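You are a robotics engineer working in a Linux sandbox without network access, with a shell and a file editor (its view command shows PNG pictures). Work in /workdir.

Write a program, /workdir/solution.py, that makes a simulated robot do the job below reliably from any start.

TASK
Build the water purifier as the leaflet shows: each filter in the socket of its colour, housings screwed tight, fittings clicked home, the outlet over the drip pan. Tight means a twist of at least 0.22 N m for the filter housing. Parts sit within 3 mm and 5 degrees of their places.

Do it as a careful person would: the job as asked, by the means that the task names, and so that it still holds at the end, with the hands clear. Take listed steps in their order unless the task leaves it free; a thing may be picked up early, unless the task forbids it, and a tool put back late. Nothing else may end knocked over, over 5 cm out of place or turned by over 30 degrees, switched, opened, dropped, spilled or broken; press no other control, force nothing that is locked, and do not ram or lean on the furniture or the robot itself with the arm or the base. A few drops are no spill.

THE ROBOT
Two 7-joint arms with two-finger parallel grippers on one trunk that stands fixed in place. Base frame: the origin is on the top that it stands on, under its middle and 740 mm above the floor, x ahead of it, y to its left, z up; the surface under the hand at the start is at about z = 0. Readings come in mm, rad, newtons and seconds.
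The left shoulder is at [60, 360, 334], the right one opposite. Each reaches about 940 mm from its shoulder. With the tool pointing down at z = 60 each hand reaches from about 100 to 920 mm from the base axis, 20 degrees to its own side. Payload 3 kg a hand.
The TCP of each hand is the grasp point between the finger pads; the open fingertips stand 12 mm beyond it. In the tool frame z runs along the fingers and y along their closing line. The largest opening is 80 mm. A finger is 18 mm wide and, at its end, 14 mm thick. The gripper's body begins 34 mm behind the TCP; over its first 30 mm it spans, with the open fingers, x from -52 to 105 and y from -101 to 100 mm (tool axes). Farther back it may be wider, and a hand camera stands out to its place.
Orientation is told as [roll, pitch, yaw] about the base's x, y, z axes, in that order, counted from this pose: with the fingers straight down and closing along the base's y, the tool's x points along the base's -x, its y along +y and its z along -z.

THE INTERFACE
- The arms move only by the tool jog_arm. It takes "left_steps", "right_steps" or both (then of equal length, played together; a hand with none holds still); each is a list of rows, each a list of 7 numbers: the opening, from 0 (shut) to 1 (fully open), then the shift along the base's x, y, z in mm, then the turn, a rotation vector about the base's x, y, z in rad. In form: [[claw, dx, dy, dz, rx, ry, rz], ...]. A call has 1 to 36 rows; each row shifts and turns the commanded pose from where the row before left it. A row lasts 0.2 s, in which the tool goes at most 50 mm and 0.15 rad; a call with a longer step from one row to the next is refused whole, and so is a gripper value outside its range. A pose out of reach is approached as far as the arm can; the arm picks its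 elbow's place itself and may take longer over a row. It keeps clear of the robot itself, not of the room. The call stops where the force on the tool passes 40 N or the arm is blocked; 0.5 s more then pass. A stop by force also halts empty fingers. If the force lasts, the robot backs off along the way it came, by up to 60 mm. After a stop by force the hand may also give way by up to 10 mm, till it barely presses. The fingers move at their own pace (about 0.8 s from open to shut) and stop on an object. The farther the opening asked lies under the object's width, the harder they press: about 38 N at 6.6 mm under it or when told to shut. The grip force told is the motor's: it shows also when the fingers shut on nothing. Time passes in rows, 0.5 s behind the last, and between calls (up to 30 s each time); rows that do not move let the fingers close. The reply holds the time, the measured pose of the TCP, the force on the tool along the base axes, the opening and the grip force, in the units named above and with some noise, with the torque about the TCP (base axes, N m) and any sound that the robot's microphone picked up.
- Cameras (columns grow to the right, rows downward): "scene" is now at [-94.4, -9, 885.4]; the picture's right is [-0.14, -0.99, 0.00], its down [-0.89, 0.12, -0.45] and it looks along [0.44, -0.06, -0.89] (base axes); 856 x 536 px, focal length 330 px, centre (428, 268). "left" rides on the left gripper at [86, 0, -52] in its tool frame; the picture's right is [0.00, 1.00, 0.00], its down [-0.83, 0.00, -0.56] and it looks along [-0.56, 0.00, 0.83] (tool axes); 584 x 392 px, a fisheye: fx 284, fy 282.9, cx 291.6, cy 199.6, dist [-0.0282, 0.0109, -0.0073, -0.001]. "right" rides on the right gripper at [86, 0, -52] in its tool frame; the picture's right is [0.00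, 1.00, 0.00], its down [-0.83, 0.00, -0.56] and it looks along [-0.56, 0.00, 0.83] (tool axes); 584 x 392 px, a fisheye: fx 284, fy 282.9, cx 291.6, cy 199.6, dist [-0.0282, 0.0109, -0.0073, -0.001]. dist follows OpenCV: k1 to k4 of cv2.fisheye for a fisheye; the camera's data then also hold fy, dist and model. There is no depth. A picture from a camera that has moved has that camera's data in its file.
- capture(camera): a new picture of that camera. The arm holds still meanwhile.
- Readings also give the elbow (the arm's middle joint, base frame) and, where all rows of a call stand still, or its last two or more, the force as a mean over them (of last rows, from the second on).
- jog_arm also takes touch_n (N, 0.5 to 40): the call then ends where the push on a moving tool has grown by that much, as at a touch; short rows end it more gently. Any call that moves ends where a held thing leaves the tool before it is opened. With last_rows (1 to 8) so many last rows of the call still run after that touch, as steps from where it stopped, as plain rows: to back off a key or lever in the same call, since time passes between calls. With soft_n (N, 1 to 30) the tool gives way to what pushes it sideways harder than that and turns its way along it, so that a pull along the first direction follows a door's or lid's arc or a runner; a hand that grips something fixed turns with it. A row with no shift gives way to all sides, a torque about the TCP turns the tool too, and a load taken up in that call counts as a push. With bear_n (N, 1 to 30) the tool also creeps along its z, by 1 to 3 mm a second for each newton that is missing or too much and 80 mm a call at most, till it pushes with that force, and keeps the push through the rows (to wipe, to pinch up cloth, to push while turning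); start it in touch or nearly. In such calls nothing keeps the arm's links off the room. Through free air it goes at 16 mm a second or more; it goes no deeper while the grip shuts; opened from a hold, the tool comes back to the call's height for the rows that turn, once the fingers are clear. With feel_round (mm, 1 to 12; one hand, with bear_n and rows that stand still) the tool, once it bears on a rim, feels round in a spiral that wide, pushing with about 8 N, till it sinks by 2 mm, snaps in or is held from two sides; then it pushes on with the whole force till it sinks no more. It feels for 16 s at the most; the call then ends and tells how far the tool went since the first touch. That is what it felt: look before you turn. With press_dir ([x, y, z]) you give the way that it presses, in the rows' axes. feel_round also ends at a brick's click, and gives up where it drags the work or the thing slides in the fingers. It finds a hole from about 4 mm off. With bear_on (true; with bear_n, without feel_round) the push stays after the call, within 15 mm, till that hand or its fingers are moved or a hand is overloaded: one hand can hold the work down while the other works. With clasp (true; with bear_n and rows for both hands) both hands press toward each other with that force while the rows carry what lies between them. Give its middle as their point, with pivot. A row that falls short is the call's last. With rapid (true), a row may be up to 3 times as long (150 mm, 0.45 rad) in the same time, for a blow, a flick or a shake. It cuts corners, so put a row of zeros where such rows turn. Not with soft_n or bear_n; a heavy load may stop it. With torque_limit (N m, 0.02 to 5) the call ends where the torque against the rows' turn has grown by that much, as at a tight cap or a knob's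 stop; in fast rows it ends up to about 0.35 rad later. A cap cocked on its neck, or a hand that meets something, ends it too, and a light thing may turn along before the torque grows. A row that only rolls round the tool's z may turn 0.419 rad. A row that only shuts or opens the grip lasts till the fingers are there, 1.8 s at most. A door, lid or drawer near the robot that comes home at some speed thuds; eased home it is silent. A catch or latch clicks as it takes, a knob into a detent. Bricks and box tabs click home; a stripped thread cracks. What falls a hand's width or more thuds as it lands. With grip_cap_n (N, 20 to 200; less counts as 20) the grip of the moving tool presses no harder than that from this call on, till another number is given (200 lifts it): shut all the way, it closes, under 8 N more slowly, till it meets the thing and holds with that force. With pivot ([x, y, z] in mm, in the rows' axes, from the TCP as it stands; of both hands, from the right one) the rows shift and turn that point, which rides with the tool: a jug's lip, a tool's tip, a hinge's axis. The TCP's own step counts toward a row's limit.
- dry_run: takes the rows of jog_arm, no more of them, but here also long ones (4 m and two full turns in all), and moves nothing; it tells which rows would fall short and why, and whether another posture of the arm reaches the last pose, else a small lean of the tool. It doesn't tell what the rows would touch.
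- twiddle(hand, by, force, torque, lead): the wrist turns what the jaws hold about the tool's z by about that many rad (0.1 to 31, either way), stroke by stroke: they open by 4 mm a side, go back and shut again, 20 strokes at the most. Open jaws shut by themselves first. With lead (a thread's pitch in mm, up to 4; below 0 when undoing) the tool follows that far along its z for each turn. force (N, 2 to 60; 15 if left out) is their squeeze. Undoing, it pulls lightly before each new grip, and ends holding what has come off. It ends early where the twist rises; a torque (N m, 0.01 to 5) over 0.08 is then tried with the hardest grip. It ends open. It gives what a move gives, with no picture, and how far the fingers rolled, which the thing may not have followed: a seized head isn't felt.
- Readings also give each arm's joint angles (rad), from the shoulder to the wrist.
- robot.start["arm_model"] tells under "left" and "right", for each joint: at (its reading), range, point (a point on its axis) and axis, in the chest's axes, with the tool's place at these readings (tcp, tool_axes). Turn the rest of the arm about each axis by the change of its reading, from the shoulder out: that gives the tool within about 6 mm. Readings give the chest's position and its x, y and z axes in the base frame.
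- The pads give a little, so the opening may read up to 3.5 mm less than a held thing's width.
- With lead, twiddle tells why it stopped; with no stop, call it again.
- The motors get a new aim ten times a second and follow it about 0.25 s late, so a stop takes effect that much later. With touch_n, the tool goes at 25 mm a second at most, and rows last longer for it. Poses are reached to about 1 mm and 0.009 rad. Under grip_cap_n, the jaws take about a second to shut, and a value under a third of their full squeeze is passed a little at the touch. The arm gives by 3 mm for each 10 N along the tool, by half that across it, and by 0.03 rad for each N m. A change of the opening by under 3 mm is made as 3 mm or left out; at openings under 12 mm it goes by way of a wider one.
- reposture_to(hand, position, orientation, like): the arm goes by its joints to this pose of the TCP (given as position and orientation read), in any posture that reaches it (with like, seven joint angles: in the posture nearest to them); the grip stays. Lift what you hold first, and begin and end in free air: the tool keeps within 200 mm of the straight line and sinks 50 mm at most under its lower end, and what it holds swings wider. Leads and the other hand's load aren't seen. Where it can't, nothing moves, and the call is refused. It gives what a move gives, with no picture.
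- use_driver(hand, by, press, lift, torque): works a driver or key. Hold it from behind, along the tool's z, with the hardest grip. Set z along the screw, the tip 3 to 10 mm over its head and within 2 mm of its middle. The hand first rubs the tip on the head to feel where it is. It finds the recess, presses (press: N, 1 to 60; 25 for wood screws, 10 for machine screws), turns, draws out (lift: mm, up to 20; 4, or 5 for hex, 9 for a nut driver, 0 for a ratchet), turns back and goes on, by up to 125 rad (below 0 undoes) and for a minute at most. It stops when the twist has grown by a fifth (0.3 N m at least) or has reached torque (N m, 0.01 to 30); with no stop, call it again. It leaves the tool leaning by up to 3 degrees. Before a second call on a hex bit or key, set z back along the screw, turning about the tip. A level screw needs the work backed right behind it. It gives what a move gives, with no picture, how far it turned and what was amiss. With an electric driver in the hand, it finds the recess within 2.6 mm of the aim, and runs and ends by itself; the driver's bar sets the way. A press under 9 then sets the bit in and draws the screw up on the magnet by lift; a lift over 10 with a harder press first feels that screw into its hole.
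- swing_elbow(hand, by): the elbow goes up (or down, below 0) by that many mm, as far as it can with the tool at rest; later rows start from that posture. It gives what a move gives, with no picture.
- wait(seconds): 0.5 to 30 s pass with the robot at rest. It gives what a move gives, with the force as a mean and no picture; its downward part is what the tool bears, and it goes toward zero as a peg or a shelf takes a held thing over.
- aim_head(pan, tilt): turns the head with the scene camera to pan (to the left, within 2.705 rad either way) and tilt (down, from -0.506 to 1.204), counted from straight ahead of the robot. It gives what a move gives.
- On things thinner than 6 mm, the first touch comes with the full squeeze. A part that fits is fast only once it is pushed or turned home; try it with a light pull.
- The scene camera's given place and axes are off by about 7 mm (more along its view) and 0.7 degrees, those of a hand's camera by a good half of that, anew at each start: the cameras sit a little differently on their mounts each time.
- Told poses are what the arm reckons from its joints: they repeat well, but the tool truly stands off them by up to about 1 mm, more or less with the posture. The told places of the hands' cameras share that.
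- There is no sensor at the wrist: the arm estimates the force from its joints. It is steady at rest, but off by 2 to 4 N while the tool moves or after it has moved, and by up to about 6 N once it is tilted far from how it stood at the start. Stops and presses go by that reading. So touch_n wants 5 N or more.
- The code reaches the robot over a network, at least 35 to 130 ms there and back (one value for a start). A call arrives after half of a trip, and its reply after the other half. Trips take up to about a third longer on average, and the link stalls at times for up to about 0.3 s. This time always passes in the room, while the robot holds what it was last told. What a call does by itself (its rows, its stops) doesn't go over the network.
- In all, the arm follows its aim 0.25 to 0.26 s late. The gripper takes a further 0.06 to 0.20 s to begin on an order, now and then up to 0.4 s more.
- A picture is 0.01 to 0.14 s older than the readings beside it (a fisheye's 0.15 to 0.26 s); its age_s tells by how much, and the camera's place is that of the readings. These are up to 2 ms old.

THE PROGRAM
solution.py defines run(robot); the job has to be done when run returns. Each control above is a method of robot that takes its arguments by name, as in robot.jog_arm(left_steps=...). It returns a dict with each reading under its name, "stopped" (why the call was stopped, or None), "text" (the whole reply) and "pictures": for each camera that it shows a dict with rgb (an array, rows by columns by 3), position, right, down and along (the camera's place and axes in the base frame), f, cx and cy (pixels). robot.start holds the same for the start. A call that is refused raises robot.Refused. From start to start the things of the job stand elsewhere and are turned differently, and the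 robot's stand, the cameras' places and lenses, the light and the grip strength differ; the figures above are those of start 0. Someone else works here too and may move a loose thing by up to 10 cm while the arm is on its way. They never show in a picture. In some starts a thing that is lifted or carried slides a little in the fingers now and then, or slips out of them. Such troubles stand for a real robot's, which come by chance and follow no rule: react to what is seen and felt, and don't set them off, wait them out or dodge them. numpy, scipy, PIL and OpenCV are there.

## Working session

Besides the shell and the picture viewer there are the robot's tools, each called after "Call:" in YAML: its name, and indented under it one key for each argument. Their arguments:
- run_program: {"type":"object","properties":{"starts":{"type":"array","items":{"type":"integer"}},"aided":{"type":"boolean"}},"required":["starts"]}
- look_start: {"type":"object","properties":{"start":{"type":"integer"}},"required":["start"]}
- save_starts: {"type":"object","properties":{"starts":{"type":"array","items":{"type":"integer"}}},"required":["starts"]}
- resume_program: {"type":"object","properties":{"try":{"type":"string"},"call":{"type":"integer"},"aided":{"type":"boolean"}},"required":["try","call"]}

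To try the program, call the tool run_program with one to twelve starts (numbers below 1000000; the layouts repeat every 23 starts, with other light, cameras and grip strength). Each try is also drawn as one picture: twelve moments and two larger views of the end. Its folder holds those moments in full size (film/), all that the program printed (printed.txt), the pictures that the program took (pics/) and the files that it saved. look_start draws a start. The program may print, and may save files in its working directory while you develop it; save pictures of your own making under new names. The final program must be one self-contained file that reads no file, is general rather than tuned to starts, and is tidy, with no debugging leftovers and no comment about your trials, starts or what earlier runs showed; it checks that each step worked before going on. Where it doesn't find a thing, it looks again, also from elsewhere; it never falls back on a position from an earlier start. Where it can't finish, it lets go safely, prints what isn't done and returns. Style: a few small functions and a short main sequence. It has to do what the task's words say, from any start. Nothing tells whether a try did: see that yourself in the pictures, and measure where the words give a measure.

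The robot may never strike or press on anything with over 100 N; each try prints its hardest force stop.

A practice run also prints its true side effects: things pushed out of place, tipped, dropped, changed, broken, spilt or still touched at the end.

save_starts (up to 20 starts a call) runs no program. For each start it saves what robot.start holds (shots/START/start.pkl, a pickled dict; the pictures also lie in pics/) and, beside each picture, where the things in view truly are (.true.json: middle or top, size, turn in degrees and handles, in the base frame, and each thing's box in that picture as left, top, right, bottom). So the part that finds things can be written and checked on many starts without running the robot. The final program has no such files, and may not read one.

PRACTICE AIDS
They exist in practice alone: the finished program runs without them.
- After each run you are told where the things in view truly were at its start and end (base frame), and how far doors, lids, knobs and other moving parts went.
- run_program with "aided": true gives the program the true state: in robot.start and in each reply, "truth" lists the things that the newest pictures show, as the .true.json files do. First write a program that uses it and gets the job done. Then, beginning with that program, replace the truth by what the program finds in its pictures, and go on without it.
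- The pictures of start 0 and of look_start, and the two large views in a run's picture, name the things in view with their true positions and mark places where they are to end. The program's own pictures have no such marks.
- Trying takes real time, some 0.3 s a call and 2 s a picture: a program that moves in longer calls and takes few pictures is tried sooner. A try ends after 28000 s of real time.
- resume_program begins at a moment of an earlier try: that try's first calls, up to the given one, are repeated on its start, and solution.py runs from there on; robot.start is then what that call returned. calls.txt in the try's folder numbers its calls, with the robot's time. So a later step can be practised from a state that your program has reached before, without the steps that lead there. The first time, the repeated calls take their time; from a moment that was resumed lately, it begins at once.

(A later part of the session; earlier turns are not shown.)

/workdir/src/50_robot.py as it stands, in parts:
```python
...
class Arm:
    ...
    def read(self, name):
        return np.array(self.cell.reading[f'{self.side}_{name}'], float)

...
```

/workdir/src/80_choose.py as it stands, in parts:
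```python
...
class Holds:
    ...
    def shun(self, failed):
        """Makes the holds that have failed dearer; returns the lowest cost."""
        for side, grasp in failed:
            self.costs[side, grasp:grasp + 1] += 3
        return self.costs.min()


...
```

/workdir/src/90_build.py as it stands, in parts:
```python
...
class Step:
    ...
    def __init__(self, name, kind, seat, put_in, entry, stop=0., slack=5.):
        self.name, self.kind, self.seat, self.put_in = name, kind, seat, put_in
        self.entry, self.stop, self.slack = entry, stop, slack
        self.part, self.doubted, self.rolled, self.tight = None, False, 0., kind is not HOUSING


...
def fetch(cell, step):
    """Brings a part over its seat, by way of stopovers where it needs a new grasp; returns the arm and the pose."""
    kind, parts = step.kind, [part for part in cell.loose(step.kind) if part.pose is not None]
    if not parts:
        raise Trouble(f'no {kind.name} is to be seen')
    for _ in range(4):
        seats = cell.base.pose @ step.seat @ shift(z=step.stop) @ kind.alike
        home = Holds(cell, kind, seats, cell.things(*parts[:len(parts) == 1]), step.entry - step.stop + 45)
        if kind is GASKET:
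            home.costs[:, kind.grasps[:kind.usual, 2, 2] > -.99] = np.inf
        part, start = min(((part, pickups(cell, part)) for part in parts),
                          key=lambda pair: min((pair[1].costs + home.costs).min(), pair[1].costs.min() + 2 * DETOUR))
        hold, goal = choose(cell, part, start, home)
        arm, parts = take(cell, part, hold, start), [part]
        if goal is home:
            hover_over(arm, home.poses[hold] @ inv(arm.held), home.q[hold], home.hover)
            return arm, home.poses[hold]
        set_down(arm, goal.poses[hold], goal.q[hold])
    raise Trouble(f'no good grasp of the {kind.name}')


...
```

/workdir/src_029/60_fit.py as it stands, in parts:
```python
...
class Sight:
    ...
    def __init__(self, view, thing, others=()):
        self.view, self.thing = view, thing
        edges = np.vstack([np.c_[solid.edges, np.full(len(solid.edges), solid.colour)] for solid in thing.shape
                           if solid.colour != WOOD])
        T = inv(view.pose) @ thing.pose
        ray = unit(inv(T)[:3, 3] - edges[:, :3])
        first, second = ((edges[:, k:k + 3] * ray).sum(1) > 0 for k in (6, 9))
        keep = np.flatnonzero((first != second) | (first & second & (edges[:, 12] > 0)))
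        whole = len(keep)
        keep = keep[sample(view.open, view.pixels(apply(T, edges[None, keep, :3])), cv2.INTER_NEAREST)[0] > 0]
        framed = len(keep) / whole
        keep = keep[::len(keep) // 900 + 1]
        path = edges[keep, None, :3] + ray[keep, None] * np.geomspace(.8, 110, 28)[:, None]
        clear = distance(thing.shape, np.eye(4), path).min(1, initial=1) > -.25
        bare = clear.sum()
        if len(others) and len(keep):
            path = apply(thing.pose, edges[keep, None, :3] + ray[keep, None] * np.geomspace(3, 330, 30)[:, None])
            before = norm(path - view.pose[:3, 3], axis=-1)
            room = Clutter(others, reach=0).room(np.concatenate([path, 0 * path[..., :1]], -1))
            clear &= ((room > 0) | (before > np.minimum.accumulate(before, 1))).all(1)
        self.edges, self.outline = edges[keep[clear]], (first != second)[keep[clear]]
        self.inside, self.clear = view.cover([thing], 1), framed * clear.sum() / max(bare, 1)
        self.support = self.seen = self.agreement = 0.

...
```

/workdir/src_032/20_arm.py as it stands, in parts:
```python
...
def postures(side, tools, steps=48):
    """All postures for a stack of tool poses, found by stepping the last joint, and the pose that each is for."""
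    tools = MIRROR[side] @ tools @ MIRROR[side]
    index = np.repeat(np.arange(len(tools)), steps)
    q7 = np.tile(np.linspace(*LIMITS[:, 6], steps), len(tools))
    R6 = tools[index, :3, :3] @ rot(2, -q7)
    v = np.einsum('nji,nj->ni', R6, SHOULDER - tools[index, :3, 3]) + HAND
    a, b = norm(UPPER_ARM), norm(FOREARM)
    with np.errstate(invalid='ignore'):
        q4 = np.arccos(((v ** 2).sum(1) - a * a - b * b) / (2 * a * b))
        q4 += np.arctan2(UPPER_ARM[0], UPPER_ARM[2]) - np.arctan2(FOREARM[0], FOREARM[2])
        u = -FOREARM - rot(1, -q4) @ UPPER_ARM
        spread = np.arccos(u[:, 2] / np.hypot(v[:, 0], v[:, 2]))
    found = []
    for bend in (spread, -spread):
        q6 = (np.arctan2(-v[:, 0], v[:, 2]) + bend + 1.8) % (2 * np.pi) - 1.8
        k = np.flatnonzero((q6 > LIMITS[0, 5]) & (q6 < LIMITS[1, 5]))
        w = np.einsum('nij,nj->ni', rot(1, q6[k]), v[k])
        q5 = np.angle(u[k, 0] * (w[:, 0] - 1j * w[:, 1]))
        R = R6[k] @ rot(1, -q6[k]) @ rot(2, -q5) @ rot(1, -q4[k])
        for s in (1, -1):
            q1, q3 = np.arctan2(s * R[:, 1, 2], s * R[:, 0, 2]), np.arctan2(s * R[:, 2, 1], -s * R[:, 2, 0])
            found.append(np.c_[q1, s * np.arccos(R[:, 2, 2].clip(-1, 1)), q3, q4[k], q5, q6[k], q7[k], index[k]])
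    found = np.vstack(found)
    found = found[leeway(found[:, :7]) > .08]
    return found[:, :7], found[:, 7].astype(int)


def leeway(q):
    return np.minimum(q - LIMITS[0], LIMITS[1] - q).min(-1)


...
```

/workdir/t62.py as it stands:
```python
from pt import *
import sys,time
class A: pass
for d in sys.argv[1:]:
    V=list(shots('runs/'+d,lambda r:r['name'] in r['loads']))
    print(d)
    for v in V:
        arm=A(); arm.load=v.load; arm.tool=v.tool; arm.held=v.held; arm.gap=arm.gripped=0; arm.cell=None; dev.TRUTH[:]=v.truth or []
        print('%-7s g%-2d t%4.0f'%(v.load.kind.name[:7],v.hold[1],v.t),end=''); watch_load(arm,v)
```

```bash
cd /workdir; cat src/60_fit.py src/65_find.py
```

```text
# ---------------------------------------------------------------- fitting shapes to pictures

FLAT = (20, 20, .15, .001, .001, .3)


class Sight:
    """The edges of a thing that a picture should show, with nothing before them."""

    def __init__(self, view, thing, others=()):
        self.view, self.thing = view, thing
        edges = np.vstack([np.c_[solid.edges, np.full(len(solid.edges), solid.colour)] for solid in thing.shape])
        T = inv(view.pose) @ thing.pose
        ray = unit(inv(T)[:3, 3] - edges[:, :3])
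        first, second = ((edges[:, k:k + 3] * ray).sum(1) > 0 for k in (6, 9))
        keep = np.flatnonzero((first != second) | (first & second & (edges[:, 12] > 0)))
        whole = len(keep)
        keep = keep[sample(view.open, view.pixels(apply(T, edges[None, keep, :3])), cv2.INTER_NEAREST)[0] > 0]
        framed = len(keep) / whole
        keep = keep[::len(keep) // 900 + 1]
        path = edges[keep, None, :3] + ray[keep, None] * np.geomspace(.8, 110, 28)[:, None]
        clear = distance(thing.shape, np.eye(4), path).min(1, initial=1) > -.25
        bare = clear.sum()
        if len(others) and len(keep):
            path = apply(thing.pose, edges[keep, None, :3] + ray[keep, None] * np.geomspace(3, 330, 30)[:, None])
            before = norm(path - view.pose[:3, 3], axis=-1)
            room = Clutter(others, reach=0).room(np.concatenate([path, 0 * path[..., :1]], -1))
            clear &= ((room > 0) | (before > np.minimum.accumulate(before, 1))).all(1)
        self.edges, self.outline = edges[keep[clear]], (first != second)[keep[clear]]
        self.inside, self.clear = view.cover([thing], 1), framed * clear.sum() / max(bare, 1)
        self.support = self.seen = self.agreement = self.length = 0.

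    def measure(self, width):
        """For each edge sample: how far off, in pixels, the picture has it, how surely, and how a shift moves it."""
        T, pixels = inv(self.view.pose) @ self.thing.pose, self.view.pixels
        p = apply(T, self.edges[:, :3])
        uv = pixels(p)
        slope = np.stack([pixels(p + .1 * axis) - uv for axis in np.eye(3)], -1) * 10
        along, outward = (np.einsum('nij,nj->ni', slope, v @ T[:3, :3].T)
                          for v in (self.edges[:, 3:6], self.edges[:, 6:9] + self.edges[:, 9:12]))
        across = unit(along)[:, ::-1] * (1, -1)
        across *= np.where((across * outward).sum(1) < 0, -1, 1)[:, None]
        steps = np.arange(-2 * np.ceil(2.5 * width) - 7, 2 * np.ceil(2.5 * width) + 8) / 2
        lines = uv[:, None] + steps[:, None] * across[:, None]
        rgb = sum(sample(self.view.rgb, lines + k * unit(along)[:, None], cv2.INTER_CUBIC) for k in (-1, 0, 1)) / 3
        chrome = self.edges[:, 13] == CHROME
        own = likeness(rgb)[np.arange(len(p)), :, np.where(chrome, STEEL, self.edges[:, 13]).astype(int)]
        inner, outer, steps = own[:, :-8], own[:, 8:], steps[4:-4]
        contrast = norm(rgb[:, 5:-3] - rgb[:, 3:-5], axis=-1)
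        gate = np.where(self.outline[:, None], .05 + .3 * inner + ramp(inner - outer, 0, .5), .05 + .3 * np.maximum(inner, outer))
        peaks = np.zeros_like(contrast)
        peaks[:, 1:-1] = (contrast[:, 1:-1] >= contrast[:, :-2]) & (contrast[:, 1:-1] > contrast[:, 2:])
        strength = peaks * gate * contrast / (contrast + 12)
        i, k = np.arange(len(p)), (strength * np.exp(-.5 * (steps / width) ** 2)).argmax(1).clip(1, len(steps) - 2)
        a, b, c = (contrast[i, k + j] for j in (-1, 0, 1))
        offsets = steps[k] + np.clip(.25 * (c - a) / np.maximum(2 * b - a - c, 1e-3), -.25, .25)
        length = np.minimum(1, norm(along, axis=1)) * (1 - .7 * chrome)
        middle = len(steps) // 2
        rim = length * self.outline * (sample(self.inside, (uv + 3 * across)[None], cv2.INTER_NEAREST)[0] == 0)
        self.seen = rim.sum()
        sharp = (np.abs(offsets) < 1) * ramp(b, 4, 12) * inner[:, middle]
        self.support = rim @ np.maximum(ramp((inner - outer)[:, middle], 0, .5), .7 * sharp) / (self.seen + 1e-9)
        self.agreement = (length * (np.abs(offsets) < 1) * ramp(b, 2, 8)).sum() / length.sum()
        self.length = length.sum()
        return offsets, strength[i, k] * length, p, np.einsum('ni,nij->nj', across, slope)


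def fit(sights, unknowns, widths):
    """Moves the unknowns till the edges lie on those in the pictures, searching ever more narrowly.

    An unknown is a thing, a camera or a view, with its six spreads and the frame they count in (for a thing)."""
    sights = [sight for sight in sights if len(sight.edges) > 8]
    prior = np.concatenate([spreads for _, spreads, _ in unknowns]) ** -2.
    total = np.zeros(len(prior))
    for width in widths if sights else ():
        rows = []
        for sight in sights:
            offsets, weights, p, pull = sight.measure(width)
            J = np.zeros((len(p), len(unknowns), 6))
            for k, (unknown, _, F) in enumerate(unknowns):
                if unknown is sight.thing:
                    T = inv(F) @ sight.view.pose
                    J[:, k] = np.c_[pull @ T[:3, :3].T, np.cross(apply(T, p), pull @ T[:3, :3].T)]
                elif unknown in (sight.view, sight.view.camera):
                    J[:, k] = -np.c_[pull, np.cross(p, pull)]
            rows.append(np.c_[offsets, weights, J.reshape(len(p), -1)])
        rows, step = np.vstack(rows), np.zeros(len(prior))
        offsets, J = rows[:, 0], rows[:, 2:]
        for scale in (2, 1.2, .8, .6, .5, .5):
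            weighted = J.T * rows[:, 1] / (1 + ((offsets - J @ step) / (scale * width)) ** 2) ** 2 / width ** 2
            step = np.linalg.solve(weighted @ J + np.diag(prior), weighted @ offsets - prior * total)
        total += step
        for (unknown, _, F), move in zip(unknowns, step.reshape(-1, 6)):
            if F is None:
                unknown.move(nudge(move))
            else:
                unknown.pose = F @ nudge(move) @ inv(F) @ unknown.pose


def settle(thing, views, others, spreads=FLAT, widths=(5, 4, 3, 2, 1.5, 1, 1), about=None):
    """Fits a thing's pose to the pictures; tells what share of its outline they bear out."""
    others, before = [other for other in others if other is not thing], thing.pose
    for stage in (widths[:-3], widths[-3:]):
        sights = [Sight(view, thing, others) for view in views]
        fit(sights, [(thing, spreads, frame(thing.middle) if about is None else about)], stage)
    if thing.kind and thing.kind.alike is ALL_ROUND:
        thing.pose = thing.pose @ turn(2, -rotvec(inv(before) @ thing.pose)[2])
    thing.seen, thing.sights = sum(sight.seen for sight in sights), sights
    return sum(sight.seen * (.75 * sight.support + .25 * sight.agreement) for sight in sights) / (thing.seen + 5)


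# ---------------------------------------------------------------- finding things

class Chart:
    """What colours the pictures agree on, in layers over a part of the table."""

    def __init__(self, views, known, low, high, heights=(4, 11, 18, 25.5, 44, 68, 94), cell=4.):
        self.heights, self.cell = np.array(heights, float), cell
        grid = np.meshgrid(self.heights, *(np.arange(a - 25 * cell, b + 25 * cell, cell) for a, b in zip(low, high)), indexing='ij')
        self.points = np.stack(grid[1:] + grid[:1], -1).astype(np.float32)
        points = self.points.reshape(-1, self.points.shape[2], 3)
        votes, total = np.zeros(points.shape[:2] + (8,), np.float32), np.zeros(points.shape[:2], np.float32)
        free = np.zeros_like(total)
        for view in views:
            p = apply(inv(view.pose).astype(np.float32), points)
            uv, colours = view.pixels(p), likeness(cv2.GaussianBlur(view.rgb, (0, 0), .6))
            usable = sample(view.open & ~view.cover(known), uv, cv2.INTER_NEAREST)
            seen = np.dstack([sample(np.ascontiguousarray(half), uv) for half in (colours[..., :4], colours[..., 4:])])
            weight = usable * (400 / norm(p, axis=-1).clip(300)) ** 4
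            votes += seen * weight[..., None]
            total += weight
            free = np.maximum(free, usable * seen[..., WOOD])
        votes /= total[..., None] + .02
        votes[..., WOOD] = np.where(total < .02, .5, (votes[..., WOOD] + free) / 2)
        self.votes = votes.reshape(self.points.shape[:3] + (8,))
        inner = ((self.points[0, ..., :2] > low) & (self.points[0, ..., :2] < high)).all(-1)
        bare = np.minimum(self.votes[0, ..., WOOD], 1.1 - self.votes[-1, ..., WHITE])
        self.cells = np.flatnonzero(inner & (cv2.erode(bare, np.ones((round(60 / cell),) * 2)) < .6))

    def probes(self, shape, pose, reach):
        """Points within a shape and round it, with the colours that they should have and their weights."""
        span = np.arange(-reach, reach, self.cell / 2)
        points = np.stack(np.meshgrid(span, span, np.r_[1.5, self.heights], indexing='ij'), -1)
        gaps = np.array([solid.distance(apply(inv(pose), points)) for solid in shape])
        gap, colour = gaps.min(0), np.array([solid.colour for solid in shape])[gaps.argmin(0)]
        around = (gap.min(2, keepdims=True) > self.cell) & (gap < 2.5 * self.cell) & (points[..., 2] > 2)
        groups = [(gap < .5) & (colour == c) & (points[..., 2] > 2) for c in np.unique(colour) if c != CHROME]
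        groups = [(points[g], colour[g]) for g in groups if g.any()] + [(points[around], colour[around] * WOOD)]
        picks = [np.random.default_rng(0).permutation(len(c))[:70] for _, c in groups]
        shares = np.array([len(c) for _, c in groups[:-1]]) ** .3
        weights = np.concatenate([np.full(len(k), w / len(k)) for k, w in zip(picks, [*shares / shares.sum(), 1])])
        return *(np.concatenate([group[i][k] for group, k in zip(groups, picks)]) for i in (0, 1)), weights

    def matches(self, shape, pose, reach, yaws, count):
        """The poses on the table that fit a shape best, with their scores; pose has it resting about the origin."""
        points, colours, weights = self.probes(shape, pose, reach)
        _, rows, columns, _ = self.votes.shape
        layers = np.abs(points[:, 2:] - self.heights).argmin(1) * rows * columns
        scores = []
        for yaw in yaws:
            steps = np.round(points @ rot(2, yaw)[:2].T / self.cell).astype(int) @ (columns, 1)
            scores.append(self.votes.take(self.cells[:, None] * 8 + (layers + steps) * 8 + colours, mode='clip') @ weights - 1)
        scores, places, found = np.array(scores), self.points[0].reshape(-1, 3)[self.cells] * (1, 1, 0), []
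        while len(found) < count and scores.size and scores.max() > .1:
            i, k = np.unravel_index(scores.argmax(), scores.shape)
            found.append((scores[i, k], frame(places[k], rot(2, yaws[i])) @ pose))
            scores[np.ix_(np.cos(yaws - yaws[i]) > .5, norm(places - places[k], axis=1) < 25)] = 0
        return found


def upright(pose):
    return pose[2, 2] > .9


def centred(kind, rest):
    return shift(*-apply(rest, kind.middle[None])[0, :2]) @ rest


def candidates(chart, kind, rest, count):
    pose, turns = centred(kind, rest), len(kind.alike) if upright(rest) else 1
    reach = norm(apply(pose, kind.balls[:, :3])[:, :2], axis=1).max()
    return chart.matches(kind.shape, pose, reach + 12, np.arange(0, 2 * np.pi / turns, 7 / reach if turns < 3 else 7), count)


def overlaps(thing, others):
    balls = carry(thing.pose, thing.kind.balls) * (1, 1, 1, 0)
    return any(distance(other.shape, other.pose, balls[:, :3]).min() < -2 or other.kind and norm(other.middle - thing.middle) < 24
               for other in others if norm(other.middle - thing.middle) < 350)


def nearest_views(views, point, count):
    """The views that show a point best: from close by, well within the picture and not behind the robot."""
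    def flaw(view):
        spots = point + 25 * np.r_[np.eye(3)[:2], -np.eye(3)[:2], np.zeros((1, 3))]
        shown = sample(view.open, view.project(spots)[None], cv2.INTER_NEAREST).mean()
        return norm(view.pose[:3, 3] - point) / (shown + .01)
    return sorted(views, key=flaw)[:count]


def recognise(views, known, lost, low, high):
    """Gives the lost parts the poses at which the pictures show such parts, where they do."""
    chart, known = Chart(views, known, low, high), list(known)
    for kind in PLAINEST_FIRST:
        wanted, offers = [part for part in lost if part.kind is kind], []
        for rest in kind.rests if wanted else ():
            matches = [(score, Thing(kind.shape, pose, 0, kind)) for score, pose in candidates(chart, kind, rest, 16)]
            for score, guess in [match for match in matches if not overlaps(match[1], known)][:2 * len(wanted) + 2]:
                if sum(merit > score + .9 for merit, _, _ in offers) < len(wanted):
                    support = settle(guess, nearest_views(views, guess.middle, 3), known, widths=(3, 2, 2, 1.5, 1, 1))
                    offers.append((score + support, support, guess))
        for merit, support, guess in sorted(offers, key=lambda offer: -offer[0]):
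            taken = wanted and support > .5 and not overlaps(guess, known)
            OFFERS.append((guess, merit - support, support, bool(taken)))
            if taken:
                known.append(wanted.pop())
                known[-1].pose = guess.pose


# ---------------------------------------------------------------- finding parts that lie anyhow

PLATE = [box(WHITE, (-185, -95, TOP - 1), (185, 95, TOP), step=8)]
FREELY = (6, 6, 6, .15, .15, .15)


def novelty(cell, view):
    """For each pixel, how much more it looks like each colour than like the bare table or base; and where that is told."""
    colours = likeness(cv2.GaussianBlur(view.rgb, (0, 0), .7))
    light = np.log(cv2.blur(cv2.morphologyEx(view.rgb[..., 1], cv2.MORPH_CLOSE, np.ones((3, 3))), (3, 3)) + 6)
    top = Thing([box(WOOD, (*10 - TABLE / 2, -1), (*TABLE / 2 - 10, 0), step=40)], frame(cell.middle), 0)
    free = view.open & ~view.cover([*cell.things(cell.base), Thing(BASE[1:], cell.base.pose, 0)])
    plate = free & view.cover([Thing(PLATE, cell.base.pose, 0)], 1) > 0
    table = free & view.cover([top], 1) & ~view.cover([cell.base]) > 0
    bare = colours[..., WOOD].copy()
    if plate.sum() > 300:
        y, x = np.array(np.nonzero(plate)) / 300
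        terms, weights = np.c_[x ** 0, x, y, x * x, x * y, y * y], np.ones(len(x))
        for _ in range(8):
            rest = light[plate] - terms @ np.linalg.lstsq(terms * weights[:, None], light[plate] * weights, rcond=None)[0]
            weights = 1 / (1 + (rest / .05) ** 2)
        bare[plate] = ramp(np.abs(rest), .16, .04) * ramp(colours[plate][:, WHITE], 0, .6)
    colours[..., CHROME] = 1
    gain = colours - bare[..., None]
    return np.where(gain > 0, gain, 1.5 * gain).astype(np.float32), (plate | table).astype(np.float32)


class Space:
    """A grid of points, each with the colours that the pictures show there unaccounted for, and its gap to known things."""

    def __init__(self, cell, views, low, high, step):
        self.low, self.step = np.array([*low, -step]), step
        grid = np.stack(np.meshgrid(*(np.arange(a, b, step) for a, b in zip(self.low, (*high, 190))), indexing='ij'), -1)
        self.size, self.points = grid.shape[:3], grid.reshape(len(grid), -1, 3)
        votes, total = np.zeros(self.points.shape[:2] + (8,), np.float32), .6
        for view in views:
            p, (gain, told) = apply(inv(view.pose), self.points), novelty(cell, view)
            uv = view.pixels(p)
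            weight = sample(told, uv) * (350 / norm(p, axis=-1).clip(350)) ** 3
            votes += np.dstack([sample(np.ascontiguousarray(half), uv) for half in (gain[..., :4], gain[..., 4:])]) * weight[..., None]
            total += weight
        clutter = Clutter([Thing(thing.shape, thing.pose, 3) for thing in cell.things() + cell.bounds[:1]])
        self.gap = 3 * np.concatenate([clutter.room(np.c_[row, 0 * row[:, 0]]) for row in self.points])
        self.points, self.votes = self.points.reshape(-1, 3), (votes / total[..., None]).reshape(-1, 8)
        self.votes[self.gap < -2] = -1.5

    def index(self, points):
        return np.ravel_multi_index(np.moveaxis(np.round((points - self.low) / self.step).astype(int), -1, 0), self.size, 'clip')

    def scorer(self, kind):
        """A measure of how well poses of a part, about its middle, fill what is unaccounted for and rest on something;
        and the points within the part that it goes by, with their colours."""
        cloud = np.random.default_rng(0).uniform(kind.points.min(0) - 10, kind.points.max(0) + 10, (30000, 3))
        gaps = np.array([solid.distance(cloud) for solid in kind.shape])
        gap, colours = gaps.min(0), np.array([solid.colour for solid in kind.shape])[gaps.argmin(0)]
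        own = np.unique(colours)
        within = np.concatenate([np.flatnonzero((gap < 0) & (gap > -3) & (colours == c))[:80 // len(own)] for c in own])
        probes, n = np.r_[within, np.flatnonzero((gap > 5) & (gap < 9))[:50]], len(within)
        cloud, colours = cloud[probes] - kind.middle, colours[probes]

        def score(poses):
            k = self.index(apply(poses, cloud))
            votes = self.votes[k, colours]
            return votes[:, :n].mean(1) - .5 * votes[:, n:].clip(0).mean(1) - .03 * (self.gap[k[:, :n]].min(1) - 4).clip(0)
        return score, cloud[:n], colours[:n]

    def matches(self, kind, count):
        """The best poses for a part at different places and attitudes, with their scores, climbed to from many guesses."""
        random, (score, cloud, colours) = np.random.default_rng(), self.scorer(kind)
        anchors, poses = random.integers(len(cloud), size=30000), frame(R=Rotation.random(30000).as_matrix())
        for colour in np.unique(colours):
            chance, k = self.votes[:, colour].clip(1e-3).astype(float) ** 3, colours[anchors] == colour
            poses[k, :3, 3] = random.choice(self.points, k.sum(), p=chance / chance.sum())
        poses[:, :3, 3] -= np.einsum('nij,nj->ni', poses[:, :3, :3], cloud[anchors])
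        scores, ups = score(poses), attitudes(kind)

        def ranks():
            niche = np.c_[poses[:, :2, 3] // 90, (poses[:, 2, :3] @ ups.reshape(-1, 3).T).argmax(1) % ups.shape[1]] @ (9000, 90, 1)
            order = np.lexsort((-scores, niche))
            return (np.arange(len(order)) - np.searchsorted(niche[order], niche[order]))[np.argsort(order)]

        for kept, spread in zip(np.geomspace(2500, 600, 90).astype(int), np.geomspace(7, 1.2, 90)):
            best = np.argsort(.008 * ranks() - scores)[:kept]
            poses, scores = poses[best], scores[best]
            moves = random.normal(0, spread, (kept, 6)) * (random.random((kept, 6)) < .6)
            tried = poses @ frame(moves[:, :3], Rotation.from_rotvec(moves[:, 3:] / norm(cloud, axis=1).mean()).as_matrix())
            better = (new := score(tried)) > scores
            poses[better], scores[better] = tried[better], new[better]
        best = np.argsort(ranks() - scores)[:count]
        return [(scores[k], poses[k] @ frame(-kind.middle)) for k in best if scores[k] > max(0, scores.max() - .35)]


def attitudes(kind):
    """Directions in a part that may point up, some 45 degrees apart, for each of its turns that look alike."""
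    ups = np.zeros((len(kind.alike), 0, 3))
    for up in unit(np.array([v for v in itertools.product((0, -1, 1), repeat=3) if any(v)])):
        if (ups @ up < .95).all():
            ups = np.concatenate([ups, (kind.alike[:, :3, :3] @ up)[:, None]], 1)
    return ups


def as_rested(kind, pose):
    """The pose of rest on the table that is nearest to a pose, and whether the two are all but the same."""
    rests = (kind.rests[:, None] @ kind.alike).reshape(-1, 4, 4)
    rest = rests[np.argmax(rests[:, 2, :3] @ pose[2, :3])]
    R = pose @ inv(rest)
    rest = turn(2, np.arctan2(R[1, 0] - R[0, 1], R[0, 0] + R[1, 1])) @ rest
    way = apply(pose - rest, kind.middle[None])[0]
    return shift(*way[:2]) @ rest, R[2, 2] > .975 and abs(way[2]) < 5


def astray(part):
    return not as_rested(part.kind, part.pose)[1]


def guesses(cell, views, low, high, step, count):
    """Where and how the pictures show the lost parts: pairs of a merit and a thing, the best first."""
    space, found = Space(cell, views, low, high, step), []
    for kind in {part.kind for part in cell.lost()}:
        for score, pose in space.matches(kind, count):
            guess = Thing(kind.shape, pose, 0, kind)
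            shown = nearest_views(views, guess.middle, 4)
            support = settle(guess, shown, cell.things(), FREELY, (6, 4, 3, 2, 1.5, 1, 1))
            if kind is GASKET and guess.pose[2, 2] < 0:
                guess.pose = guess.pose @ shift(z=8) @ turn(0, np.pi)
            if not astray(guess):
                guess.pose = as_rested(kind, guess.pose)[0]
                support = settle(guess, shown, cell.things(), widths=(3, 2, 1.5, 1, 1)) + .05
            guess.info = score, support
            found.append((.5 * score + support, guess))
    return sorted(found, key=lambda pair: -pair[0])
```

```bash
cd /workdir; cat src/70_survey.py src/75_search.py; cat xp.py t21.py
```

```text
# ---------------------------------------------------------------- looking round




def find_table(view):
    """The middle of the table top, where a rectangle of its size covers the most wood."""
    x, y = np.meshgrid(np.arange(-250, 1000, 5.), np.arange(-1400, 1400, 5.), indexing='ij')
    uv = view.project(np.stack([x, y, 0 * x], -1))
    r, g, b = np.moveaxis(sample(view.rgb, uv), -1, 0)
    votes = sample(view.open, uv, cv2.INTER_NEAREST) * (((r > 1.3 * g) & (g > 1.2 * b)) - .3)
    score = cv2.boxFilter(votes, -1, TABLE[::-1] // 5, borderType=cv2.BORDER_CONSTANT)
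    best = score > score.max() - .002
    return np.array([x[best].mean(), y[best].mean(), 0])


def walls(middle):
    """Bounds behind the table and at both its ends."""
    x, y = TABLE / 2
    shape = [box(WHITE, low, high, step=5000) for low, high in (
        ((x + 20, -2000, -700), (x + 300, 2000, 1500)), ((-1500, y + 20, -700), (1500, y + 300, 1500)),
        ((-1500, -y - 400, -700), (1500, -y - 150, 1500)))]
    return Thing(shape, frame(middle), 15)


def look_from(cell, tools, sides=MIRROR):
    """Takes a hand to the easiest of these poses, the other one out of its way, and takes a picture."""
    choices = []
    for arm in cell.arms:
        if arm.side in sides:
            costs, q = rate(arm.side, arm.clutter(), tools, arm.in_hand(), hover=0)
            costs += .15 * ((q - arm.joints) ** 2).sum(1)
            choices.append((costs.min(), q[costs.argmin()], arm))
    cost, q, arm = min(choices, key=lambda choice: choice[0])
    if np.isfinite(cost):
        cell.use(arm, q)
        return cell.look(arm.side)


@contextlib.contextmanager
def unknown_space(cell, shape):
    """Keeps the arms out of a space in which unseen things may stand."""
    cell.bounds.append(thing := Thing(shape, np.eye(4), 10))
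    try:
        yield
    finally:
        cell.bounds.remove(thing)


def unknown_table(cell):
    return unknown_space(cell, [box(WOOD, (-100, -1200, 0), (900, 1200, 110), step=5000),
                                box(WOOD, (560, -1200, 0), (900, 1200, 290), step=5000)])


def get_ready(cell):
    """Parks the arms and finds the table."""
    for arm in cell.arms:
        x, y, z = arm.tool[:3, 3]
        arm.jog(shift(min(0, 560 - x), 0, max(0, 450 - z)) @ arm.tool, step=40)
    with unknown_table(cell):
        for arm in cell.arms:
            arm.travel(PARKED)
    cell.call('aim_head', pan=0, tilt=1.15)
    cell.middle = find_table(cell.look('scene'))
    cell.bounds.append(walls(cell.middle))


def survey(cell, scatter=0):
    """Pictures of the whole table from above; with scatter, from other places each time."""
    views, random = [], np.random.default_rng()
    for k, y in enumerate(np.linspace(-560, 560, 5)):
        for x in (-190, 130)[::(-1) ** k]:
            spot = cell.middle + (x, y, 0) + random.uniform(-scatter, scatter, 3) * (1, 1, 0)
            views.append(look_from(cell, viewpoints(spot, 440, [0, .2, -.2]), ['left' if spot[1] > 0 else 'right']))
    return [view for view in views if view]


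def base_matches(cell, views, yaws, count):
    chart = Chart(views, cell.fixtures, cell.middle[:2] - TABLE / 2, cell.middle[:2] + TABLE / 2, (20, 38, 56), 8.)
    return chart.matches(BASE, np.eye(4), 215, yaws, count)


def find_base(cell, views):
    matches = base_matches(cell, views, np.arange(0, 2 * np.pi, .05), 1)
    if not matches or matches[0][0] < .45:
        raise Trouble('the purifier base is not to be seen')
    cell.move_base(matches[0][1])


def circle_base(cell):
    """Pictures of the base from several sides, with either hand."""
    views = []
    for arm in sorted(cell.arms, key=lambda arm: -norm(arm.joints - PARKED)):
        for k, spins in enumerate(np.array([[8, 7, 6, 5], [2, 3, 1, 4], [22, 21, 23, 20], [16, 17, 18, 19]])):
            tools = viewpoints(cell.base.middle + (0, 0, TOP), (270, 230)[k % 2], (0, .25, .5))
            views.append(look_from(cell, tools.reshape(24, -1, 4, 4)[spins].reshape(-1, 4, 4), [arm.side]))
    return [view for view in views if view]


def calibrate(cell, views):
    """Fits the base's pose and the hand cameras' seats on their mounts to pictures of the base."""
    base = cell.base
    for widths, slack in (((7, 6, 5, 4, 3), .01), ((3, 2, 2, 1.5), .1), ((1.5, 1, 1), .1)):
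        unknowns = [(base, (20, 20, .1, .0005, .0005, .1), frame(base.middle))]
        unknowns += [(cell.cameras[side], (4, 4, 6, .008, .008, .008), None) for side in MIRROR]
        unknowns += [(view, np.repeat([slack, slack / 1000], 3), None) for view in views]
        fit(sights := [Sight(view, base, cell.fixtures) for view in views], unknowns, widths)
    log('base', p6(cell.base.pose), [p6(cell.cameras[side].mount) for side in MIRROR], np.round([sight.support for sight in sights], 2))
    if np.percentile([sight.support for sight in sights], 25) < .4:
        raise Trouble('the pictures do not agree on the place of the base')


def find_leaflet(cell, views):
    chart = Chart(views, cell.things(), cell.middle[:2] + (0, -400), cell.middle[:2] + (380, 400), (6, 20), 10.)
    matches = chart.matches(LEAFLET, np.eye(4), 250, np.arange(-.5, .5, .03) - QUARTER, 6)
    guesses = [Thing(LEAFLET, pose, 6) for _, pose in matches]
    support = [settle(guess, nearest_views(views, guess.middle, 4), cell.things(), widths=(10, 8, 6, 4, 3, 2, 1.5))
               for guess in guesses]
    log('leaflet', np.round(support, 2))
    if max(support, default=0) < .4:
        raise Trouble('the leaflet is not to be seen')
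    cell.leaflet.pose = guesses[np.argmax(support)].pose


def filter_seats(cell, views):
    """For each filter, the seat of the socket that has its colour."""
    rims = (cell.base.pose @ np.array(SEATS)[:, None] @ ALL_ROUND @ shift(20.8, 0, RIM - TOP))[..., :3, 3]
    looks = sum((likeness(sample(view.rgb, view.project(rims))) * sample(view.open, view.project(rims))[..., None]).mean(1)
                for view in views)
    colours = [colour for _, colour in SOCKETS.values()]
    log('sockets', (looks[:, colours] / len(views)).round(2).tolist())
    return [SEATS[k] for k in max(itertools.permutations(range(4)), key=lambda order: looks[order, colours].sum())]


def take_stock(cell, scatter):
    """Finds the base, the leaflet and the parts; returns the seats of the filters."""
    cell.base.pose = cell.leaflet.pose = None
    for camera in cell.cameras.values():
        camera.mount = np.eye(4)
    with unknown_table(cell):
        views = survey(cell, scatter)
        find_base(cell, views)
        close = circle_base(cell)
    calibrate(cell, close + nearest_views(views, cell.base.middle, 6))
    find_leaflet(cell, views + close)
    recognise(views + close, cell.things(), cell.parts, cell.middle[:2] - TABLE / 2 + 20, cell.middle[:2] + TABLE / 2 - 20)
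    save(cell, 'survey.pkl')
    return filter_seats(cell, close)


def look_round(cell):
    """Takes stock of the table, again from other places if need be; returns the seats of the filters."""
    get_ready(cell)
    for scatter in (0, 60):
        with contextlib.suppress(Trouble):
            return take_stock(cell, scatter)
    return take_stock(cell, 60)


# ---------------------------------------------------------------- looking again

WIDE = (8, 6, 4, 3, 2, 1.5, 1)


def look_at(cell, point, distance=300):
    """Pictures of a place from four sides, with the hands kept over whatever may stand there."""
    with unknown_space(cell, [lathe(WOOD, [(170, 0), (170, 115)], shift(*point[:2]))]):
        views = [look_from(cell, side) for side in viewpoints(point, distance, (-.45, -.65)).reshape(4, -1, 4, 4)]
        if sum(map(bool, views)) < 3:
            views += [look_from(cell, side) for side in viewpoints(point, 380, (.3, 0, -.3)).reshape(3, -1, 4, 4)]
    return [view for view in views if view]


def has_left(cell, part, views):
    """Whether pictures that show a part's place well fail to show the part there. Several of them also refit its pose."""
    shown = [view for view in nearest_views(views, part.middle, 4) if Sight(view, part, cell.things(part)).clear > .6]
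    if not shown:
        return False
    guess = Thing(part.shape, part.pose, 0, part.kind)
    support = settle(guess, shown, cell.things(part), widths=(3, 2, 1.5, 1, 1))
    if support < .6: log('    left?', part.kind.name, part.middle, '%.2f' % support, len(shown), off(cell, part))
    if support < (.35 if len(shown) < 3 or astray(part) else .5) or norm(guess.middle - part.middle) > 8:
        return True
    if len(shown) > 2 and norm(shown[2].pose[:3, 3] - part.middle) < 450:
        part.pose = guess.pose
    return False


def recheck(cell, views):
    for part in cell.loose():
        if part.pose is not None and has_left(cell, part, views):
            part.pose = None


def adopt(cell, guess):
    part = next(part for part in cell.lost() if part.kind is guess.kind)
    part.pose = guess.pose
    for seat in SEATS if part.kind is GASKET else ():
        if norm(part.middle - apply(cell.base.pose @ seat, GASKET.middle[None])) < 3.5:
            part.seat, part.pose = seat, cell.base.pose @ seat
    log('  found', part.kind.name, part.middle.round(), 'tilt %.0f' % np.degrees(np.arccos(part.pose[2, 2].clip(-1, 1))), np.round(guess.info, 2), 'astray' * astray(part), off(cell, part))


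def identify(cell, place):
    """Looks closely at a place and takes note of the lost parts that it plainly shows; returns the next best guess."""
    TAG[:] = ['close', str(COUNT[0])]
    views = look_at(cell, place, 240)
    TAG[:] = []
    recheck(cell, views)
    while cell.lost() and (found := guesses(cell, views, place[:2] - 120, place[:2] + 120, 3, 20)):
        log('    guesses', [(g.kind.name, *np.round(g.info, 2).tolist()) for _, g in found[:4]])
        if found[0][0] < .85:
            return found[:1]
        adopt(cell, found[0][1])
    return []


def search(cell, spot):
    """Finds the base and the loose parts that have left their places: first round a spot, then all over the table."""
    views, doubtful, places = refind_base(cell), [], []
    low, high = cell.middle[:2] - TABLE / 2, cell.middle[:2] + TABLE / 2
    for reach in (330, 2000):
        with unknown_table(cell) if reach > 1000 else contextlib.nullcontext():
            views += survey(cell, 60) if reach > 1000 else look_at(cell, spot, 360) if norm(spot - cell.base.middle) > 120 else []
        recheck(cell, views)
        looks = len(places) + len(cell.lost()) + 1
        found = cell.lost() and guesses(cell, views, np.maximum(low, spot[:2] - reach), np.minimum(high, spot[:2] + reach), 5, 30)
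        for _, guess in sorted(found, key=lambda pair: .3 * sum(norm(pair[1].middle - place) < 70 for place in cell.searched) - pair[0]):
            if len(places) < looks and any(part.kind is guess.kind for part in cell.lost()) and all(
                    norm(guess.middle - place) > 70 for place in places):
                places.append(guess.middle)
                log('  place', guess.kind.name, guess.middle.round(), np.round(guess.info, 2), 't%.0f' % cell.reading['time'])
                doubtful += identify(cell, guess.middle)
        if not cell.lost():
            return cell.searched.clear()
    cell.searched += places
    for merit, guess in sorted(doubtful, key=lambda pair: -pair[0]):
        if merit > .5 and any(part.kind is guess.kind for part in cell.lost()) and not overlaps(guess, cell.things(cell.base)):
            adopt(cell, guess)


def sight_base(cell, views, pose):
    """The base as pictures show it near a pose, and what share of its outline they bear out."""
    guess = Thing(BASE, pose, 0)
    others = [Thing(part.shape, pose @ inv(cell.base.pose) @ part.pose, 2) for part in cell.parts if part.seat is not None]
    others += cell.fixtures + [part for part in cell.loose() if part.pose is not None]
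    return guess, settle(guess, views, others, (6, 6, .15, .001, .001, .03), WIDE)


def refind_base(cell):
    """Measures the base's pose anew, since it may slide or be moved; returns the pictures."""
    views, before = look_at(cell, cell.base.middle + (0, 0, TOP)), cell.base.pose
    guess, support = sight_base(cell, views, before)
    if support < .5:
        yaws = np.arctan2(before[1, 0], before[0, 0]) + np.arange(-.8, .8, .04)
        poses = [before] + [pose for _, pose in base_matches(cell, views, yaws, 4)]
        guess, support = max((sight_base(cell, views, pose) for pose in poses), key=lambda pair: pair[1])
    log('    refind base %.2f' % support, p6(inv(before) @ guess.pose))
    if support < .4:
        raise Trouble('the purifier base is not to be seen')
    cell.move_base(guess.pose)
    log('    ', base_off(cell, 0))
    return views


def base_stays(cell, views):
    guess, support = sight_base(cell, views, cell.base.pose)
    corners = np.array([(-150, 0, TOP), (150, 0, TOP)])
    log('    base %.2f' % support, p6(inv(cell.base.pose) @ guess.pose)[[0, 1, 5]], base_off(cell, 0))
    return support > .5 and norm(apply(guess.pose, corners) - apply(cell.base.pose, corners), axis=1).max() < 1.6
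import dev
from dev import *
rng=np.random.default_rng()
def resume(robot,run='025'):
    S=os.getcwd().split('start')[-1]
    cell=Cell(robot); load(cell,f'/workdir/runs/{run}_start{S}/survey.pkl')
    for arm in cell.arms:
        x,y,z=arm.tool[:3,3]; arm.jog(shift(min(0,560-x),0,max(0,450-z))@arm.tool,step=40)
    for arm in cell.arms: arm.travel(PARKED)
    return cell
def over(cell,tools,opening,things,hover=45):
    rated=[rate(a.side,a.clutter(things),tools,hand_balls(opening),hover) for a in cell.arms]
    s=np.argmin([c.min()+.5*(a is not cell.active) for a,(c,_) in zip(cell.arms,rated)]); arm,(c,q)=cell.arms[s],rated[s]; k=c.argmin()
    if np.isinf(c[k]): raise Trouble('no way')
    arm.grip(opening); hover_over(arm,tools[k],q[k],hover); return arm,tools[k],k
def state(cell,part,tag):
    v=[cell.look(cell.active.side)]; ok=sits(cell,part,v); log('  STATE',tag,ok,'tilt %.0f'%np.degrees(np.arccos(part.pose[2,2].clip(-1,1)))); truth_at(cell,part.seat,20); return ok
def ring_in_tool(arm):
    t=min((t for t in TRUTH if t['name']=='gasket'),key=lambda t:norm(t['centre']-arm.tool[:3,3]))
    return apply(inv(arm.tool),np.array([t['centre']],float))[0].round(1),t['tilt']
def restore(robot,d,k):
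    cell=Cell(robot); load(cell,d+'/survey.pkl'); r=pickle.load(open(d+'/p%03d.pkl'%k,'rb'))
    cell.base.pose=r['base']
    for p,(pose,seat) in zip(cell.parts,r['parts']): p.pose,p.seat=pose,seat
    for n,(m,w) in r['cams'].items(): cell.cameras[n].mount,cell.cameras[n].woods=m,w
    cell.active=[a for a in cell.arms if a.side==r['name']][0]; save(cell,'survey.pkl')
    return cell
def drop_test(cell,kind,steps,n):
    step=[s for s in steps if s.kind is kind][0]
    parts=[p for p in cell.loose(kind) if p.pose is not None]; part=parts[rng.integers(len(parts))]
    start=pickups(cell,part); hold=np.unravel_index(start.costs.argmin(),start.costs.shape)
    if np.isinf(start.costs.min()): raise Trouble('no')
    arm=take(cell,part,hold,start); R0=(arm.tool@arm.held)[:3,:3]
    for _ in range(300):
        p=apply(cell.base.pose,np.array([[rng.uniform(-200,200),rng.uniform(-105,70),0.]]))[0]
        R=rot(2,rng.uniform(-3.1,3.1))@Rotation.from_rotvec(-rotvec(R0@rot(2,-np.arctan2(R0[1,0],R0[0,0])))*0+rng.normal(0,.25,3)).as_matrix()@R0
        T=frame(p,R)@frame(-kind.middle); low=apply(T,kind.balls[:,:3])[:,2].min()
        T=shift(z=rng.uniform(*((110,190) if cell.parts[8].seat is None else (90,190)))-low)@T; tool=T@inv(arm.held); v=rot(2,rng.uniform(0,6.3))[:,0]*rng.uniform(3,25)
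        with unknown_space(cell,[box(WOOD,(-230,-130,0),(230,130,70),cell.base.pose,step=500)]):
            c,q=rate(arm.side,arm.clutter(),np.array([tool,frame(3*v)@tool]),arm.in_hand(),hover=0)
            if c.max()<5: cell.use(arm,q[0]); break
    else: raise Trouble('no spot')
    arm.load=None; part.pose=None; spot=T[:3,3]*(1,1,0)
    arm.opening=min(80,kind.widths[hold[1]]+PLAY); arm.play([np.r_[v,0,0,0]]*3); arm.grip(80)
    log('DROP',n,kind.name,p6(T).round(),v.round())
    TAG[:]=['drop',str(n),str(cell.parts.index(part))]
    with unknown_space(cell,[box(WOOD,(-330,-230,0),(330,230,130),cell.base.pose,step=500)]):
        look_at(cell,spot+(0,0,30),4); T=[t for t in TRUTH if kind.name.split()[-1] in t["name"] and not any(p.pose is not None and norm(p.middle-t["centre"])<8 for p in cell.parts)]
        if T and norm(np.subtract(T[-1]["centre"],spot)[:2])>150: look_at(cell,np.array(T[-1]["centre"],float),3)
    TAG[:]=[]
    log([(t['name'],t['centre'],t['tilt']) for t in TRUTH if kind.name.split()[-1] in t['name'] and norm(np.subtract(t['centre'],spot)[:2])<300])
    return part
def drop(cell,kind,n,onbase=.7):
    parts=[p for p in cell.loose(kind) if p.pose is not None]; part=parts[rng.integers(len(parts))]
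    start=pickups(cell,part); hold=np.unravel_index(start.costs.argmin(),start.costs.shape)
    if np.isinf(start.costs.min()): raise Trouble('no')
    arm=take(cell,part,hold,start); R0=(arm.tool@arm.held)[:3,:3]; wide=rng.random()>onbase
    if kind in (HOUSING,JUMPER,OUTLET) and rng.random()<.5: R0=np.eye(3)
    for k in range(400):
        if k==200: R0=(arm.tool@arm.held)[:3,:3]
        p=apply(cell.base.pose,np.array([[rng.uniform(-200,200)*(1+.7*wide),rng.uniform(-105,105)*(1+.6*wide),0.]]))[0]
        R=rot(2,rng.uniform(-3.1,3.1))@Rotation.from_rotvec(rng.normal(0,.2,3)).as_matrix()@R0
        T=frame(p,R)@frame(-kind.middle); low=apply(T,kind.balls[:,:3])[:,2].min()
        T=shift(z=rng.uniform(90,170)-low)@T; tool=T@inv(arm.held); v=rot(2,rng.uniform(0,6.3))[:,0]*rng.uniform(3,20)
        c,q=rate(arm.side,arm.clutter(),np.array([tool,frame(3*v)@tool]),arm.in_hand(),hover=0)
        if c.max()<5: cell.use(arm,q[0]); break
    else: raise Trouble('no spot')
    arm.load=None; part.pose=None
    arm.opening=min(80,kind.widths[hold[1]]+PLAY); arm.play([np.r_[v,0,0,0]]*3)
    log('DROP',n,kind.name,p6(T).round(),v.round(),'t%.0f'%cell.reading['time'])
    raise Trouble('dropped')
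def drop_and_tidy(cell,kind,n):
    try: drop(cell,kind,n)
    except Trouble as e: trouble=e; log('!!',e)
    for _ in range(4):
        try:
            recover(cell,trouble); tidy_up(cell)
            if cell.lost(): log('RESULT lost',[p.kind.name for p in cell.lost()]); return False
            log('RESULT ok t%.0f'%cell.reading['time']); return True
        except Trouble as e: trouble=e; log('!!',e,'t%.0f'%cell.reading['time'])
    log('RESULT failed'); return False
# offline rehearsal with a kinematic stand-in: vision and contact stubbed out
from t23 import *
import fake
class F2(Fake):
    def __init__(s,n): super().__init__(n); s.r['text']=''; s.cell=None; s.calls=0
    def jog_arm(s,**k):
        r=super().jog_arm(**k); s.calls+=1
        for a in s.cell.arms:
            if s.r[a.side+'_finger_gap']==0: s.r[a.side+'_finger_gap']=s.width
        s.r['text']='heard: snap'; s.r['stopped']=None; return s.r
    def twiddle(s,**k): return dict(s.r,text='fingers rolled: 15.5',stopped='twist')
out=[]
def take2(cell,part,hold,start):
    cell.robot.width=part.kind.widths[hold[1]]
    out.append(' %s:%s%s%s%s(%.0f)'%(part.kind.name.split()[-1][:3],'RL'[hold[0]],desc(part.kind,hold[1]) if start.costs[hold]>3 or start.hover<90 else '','*'*int(start.openings.min()==80),'_'*(start.hover<90),start.costs[hold])); return _take(cell,part,hold,start)
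_take=dev.take; dev.take=take2
dev.sight_part=lambda *a:np.eye(4); dev.check_neighbours=dev.watch_load=dev.confirm=dev.say=dev.note=dev.save=dev.search=lambda *a:None
dev.truth_at=lambda *a:None; dev.sight_seat=lambda arm,view,goal:goal; dev.seems_moved=lambda *a:False; dev.refind_base=lambda *a:None; Cell.look=lambda *a:None
dev.log=lambda *a,**k: out.append(' ['+str(a[1])+']') if a[0] in('!!','  walled in') else None
for st in map(int,sys.argv[1:]):
    r=F2(st); cell=r.cell=Cell(r); load(cell,rundir(st)+'/state.pkl'); t0=time.time(); out.clear()
    for a in cell.arms: cell.reading=r.set(a.side,PARKED)
    o=cell.parts[-1]
    if o.pose[2,2]<.5:
        rest=OUTLET.rests[1 if o.pose[2,1]>0 else 2]; R=o.pose[:3,:3]@rest[:3,:3].T; o.pose=frame(o.pose[:3,3]*(1,1,0),rot(2,np.arctan2(R[1,0],R[0,0])))@rest
    try:
        for step in leaflet_steps(SEATS): carry_out(cell,step)
    except Trouble as e: out.append(' FAILED '+step.name)
    print(st,'%.0fs'%(time.time()-t0),''.join(out),flush=True)
```

```bash
cd /workdir; python - <<'E'
import re
def sub(f,a,b):
    s=open(f).read(); assert s.count(a)==1,(f,a,s.count(a)); open(f,'w').write(s.replace(a,b))
sub('src/20_arm.py',"found = found[leeway(found[:, :7]) > .08]","found = found[(leeway(found[:, :7]) > .08) & (np.abs(found[:, [0, 2]]).sum(1) < np.pi)]")
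sub('src/90_build.py',"self.part, self.doubted, self.rolled, self.tight = None, False, 0., kind is not HOUSING","self.part, self.tried, self.doubted, self.rolled, self.tight = None, [], False, 0., kind is not HOUSING")
sub('src/90_build.py',"""        if kind is GASKET:
            home.costs""","""        home.shun(step.tried)
        if kind is GASKET:
            home.costs""")
sub('src/90_build.py',"""        if goal is home:
""","""        if goal is home:
            step.tried.append(hold)
""")
sub('src/60_fit.py',"self.support = self.seen = self.agreement = self.length = 0.","self.support = self.seen = self.agreement = 0.")
sub('src/60_fit.py',"        self.length = length.sum()\n","")
E
grep -n "\.length\|\.sights" src/*.py t62.py xp.py dv.py | head
(timeout 550 python t21.py 1 17 3 5 > tmp/r1.txt 2>&1 &) ; timeout 550 python t21.py 10 11 2 4 > tmp/r2.txt 2>&1; sleep 20; cat tmp/r1.txt tmp/r2.txt
```

```text
src/60_fit.py:108:    thing.seen, thing.sights = sum(sight.seen for sight in sights), sights
1 57s  gas:L(1) gas:L(1) gas:L4:-0/16(10) gas:R4:-29/17(4) gas:R(1) fil:R(1) fil:R(1) fil:L(1) fil:R(1) hou:R(1) hou:L(1) hou:L(0) hou:L(1) jum:L(1) jum:L(1) jum:R(1) jum:L(1) jum:L(2) jum:R(0) gau:L(1) kno:L(0) pan:R(0) gri:R(1) out:L(2) out:R(1)
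17 79s  gas:R(1) gas:R(1) gas:R4:-0/16(8) gas:R(1) gas:R(1) fil:R(0) fil:R(1) fil:L(0) fil:R(0) hou:L(1) hou:R(1) hou:L(1) hou:R(1) jum:L(1) jum:R(1) jum:R(0) jum:L(1) jum:R(2) [no free way for the right arm] jum:R(1) jum:L(1) jum:L(1) gau:L(1) kno:L(0) pan:L(0) gri:L(0) out:L(1) out:L(0)
3 64s  gas:R(1) gas:R(1) gas:L(1) gas:R4:-0/16(10) fil:R(0) fil:R(0) fil:L(0) fil:R(0) hou:R(1) hou:R(2) hou:R(1) hou:R(1) hou:R(1) jum:L(2) jum:R(1) jum:R(1) jum:R(1) jum:R(0) gau:R(1) kno:L(1) pan:L(0) gri:L(0) out:L(1) out:L(0)
5 65s  gas:R(2) gas:L(1) gas:L(1) gas:L4:52/17(4) gas:L(1) fil:L(1) fil:L(0) fil:R(2) fil:L(0) hou:L(1) hou:L(0) hou:R(0) [no free way for the right arm] hou:L57:75/90(3) jum:L(1) jum:R(1) jum:R(0) jum:L(2) jum:R(0) jum:L(1) gau:R(1) kno:R(0) pan:R(1) gri:R(1) out:L(1) out:R(0)
10 81s  gas:R(1) gas:R(1) gas:L(1) gas:L(3) fil:L(1) fil:L(1) fil:R(1) fil:L(0) hou:L(0) hou:R(1) hou:L(1) hou:R57:75/90(7) [no free way for the right arm] hou:R57:75/90(10) [no free way for the right arm] hou:L(1) hou:R(1) jum:L(1) jum:L(3) jum:L(2) jum:R(1) gau:R(0) kno:R(1) pan:L(0) gri:L(0) out:L(1) out:L(1)
11 60s  gas:L(1) gas:L(1) gas:L(2) gas:R(1) gas:R(1) fil:R(0) fil:L(0) fil:L(0) fil:L(1) hou:R(1) hou:L(1) hou:L57:75/90(4) hou:L53:90/50(5) jum:R(2) jum:R(0) jum:L(1) jum:R(1) jum:L10:-180/20_(5) jum:L(1) gau:R(1) kno:L(0) pan:L(0) gri:L(0) out:L(2) out:L(0)
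2 48s  gas:R(1) gas:R(1) gas:R(1) gas:L4:-0/16(3) fil:R(0) fil:R(1) fil:R(0) fil:L(0) hou:L(1) hou:R(1) hou:R(2) hou:R(1) jum:R57:60/22(3) jum:R(2) jum:L(2) jum:L30:-158/15(4) jum:R(2) gau:L(1) kno:R(1) pan:L(1) gri:L(0) out:L(1) out:L(0)
4 65s  gas:R(1) gas:L(1) gas:L(1) gas:R(1) gas:R(1) [housing] hou:L(1) fil:L(0) fil:L(1) fil:L(0) fil:L(0) hou:L(1) hou:L(1) hou:R(1) hou:L(0) jum:L(1) jum:R(0) jum:L(2) jum:R(1) jum:L(1) gau:R(1) kno:L(0) pan:R(1) gri:R(0) out:L(1) out:R(0)
```

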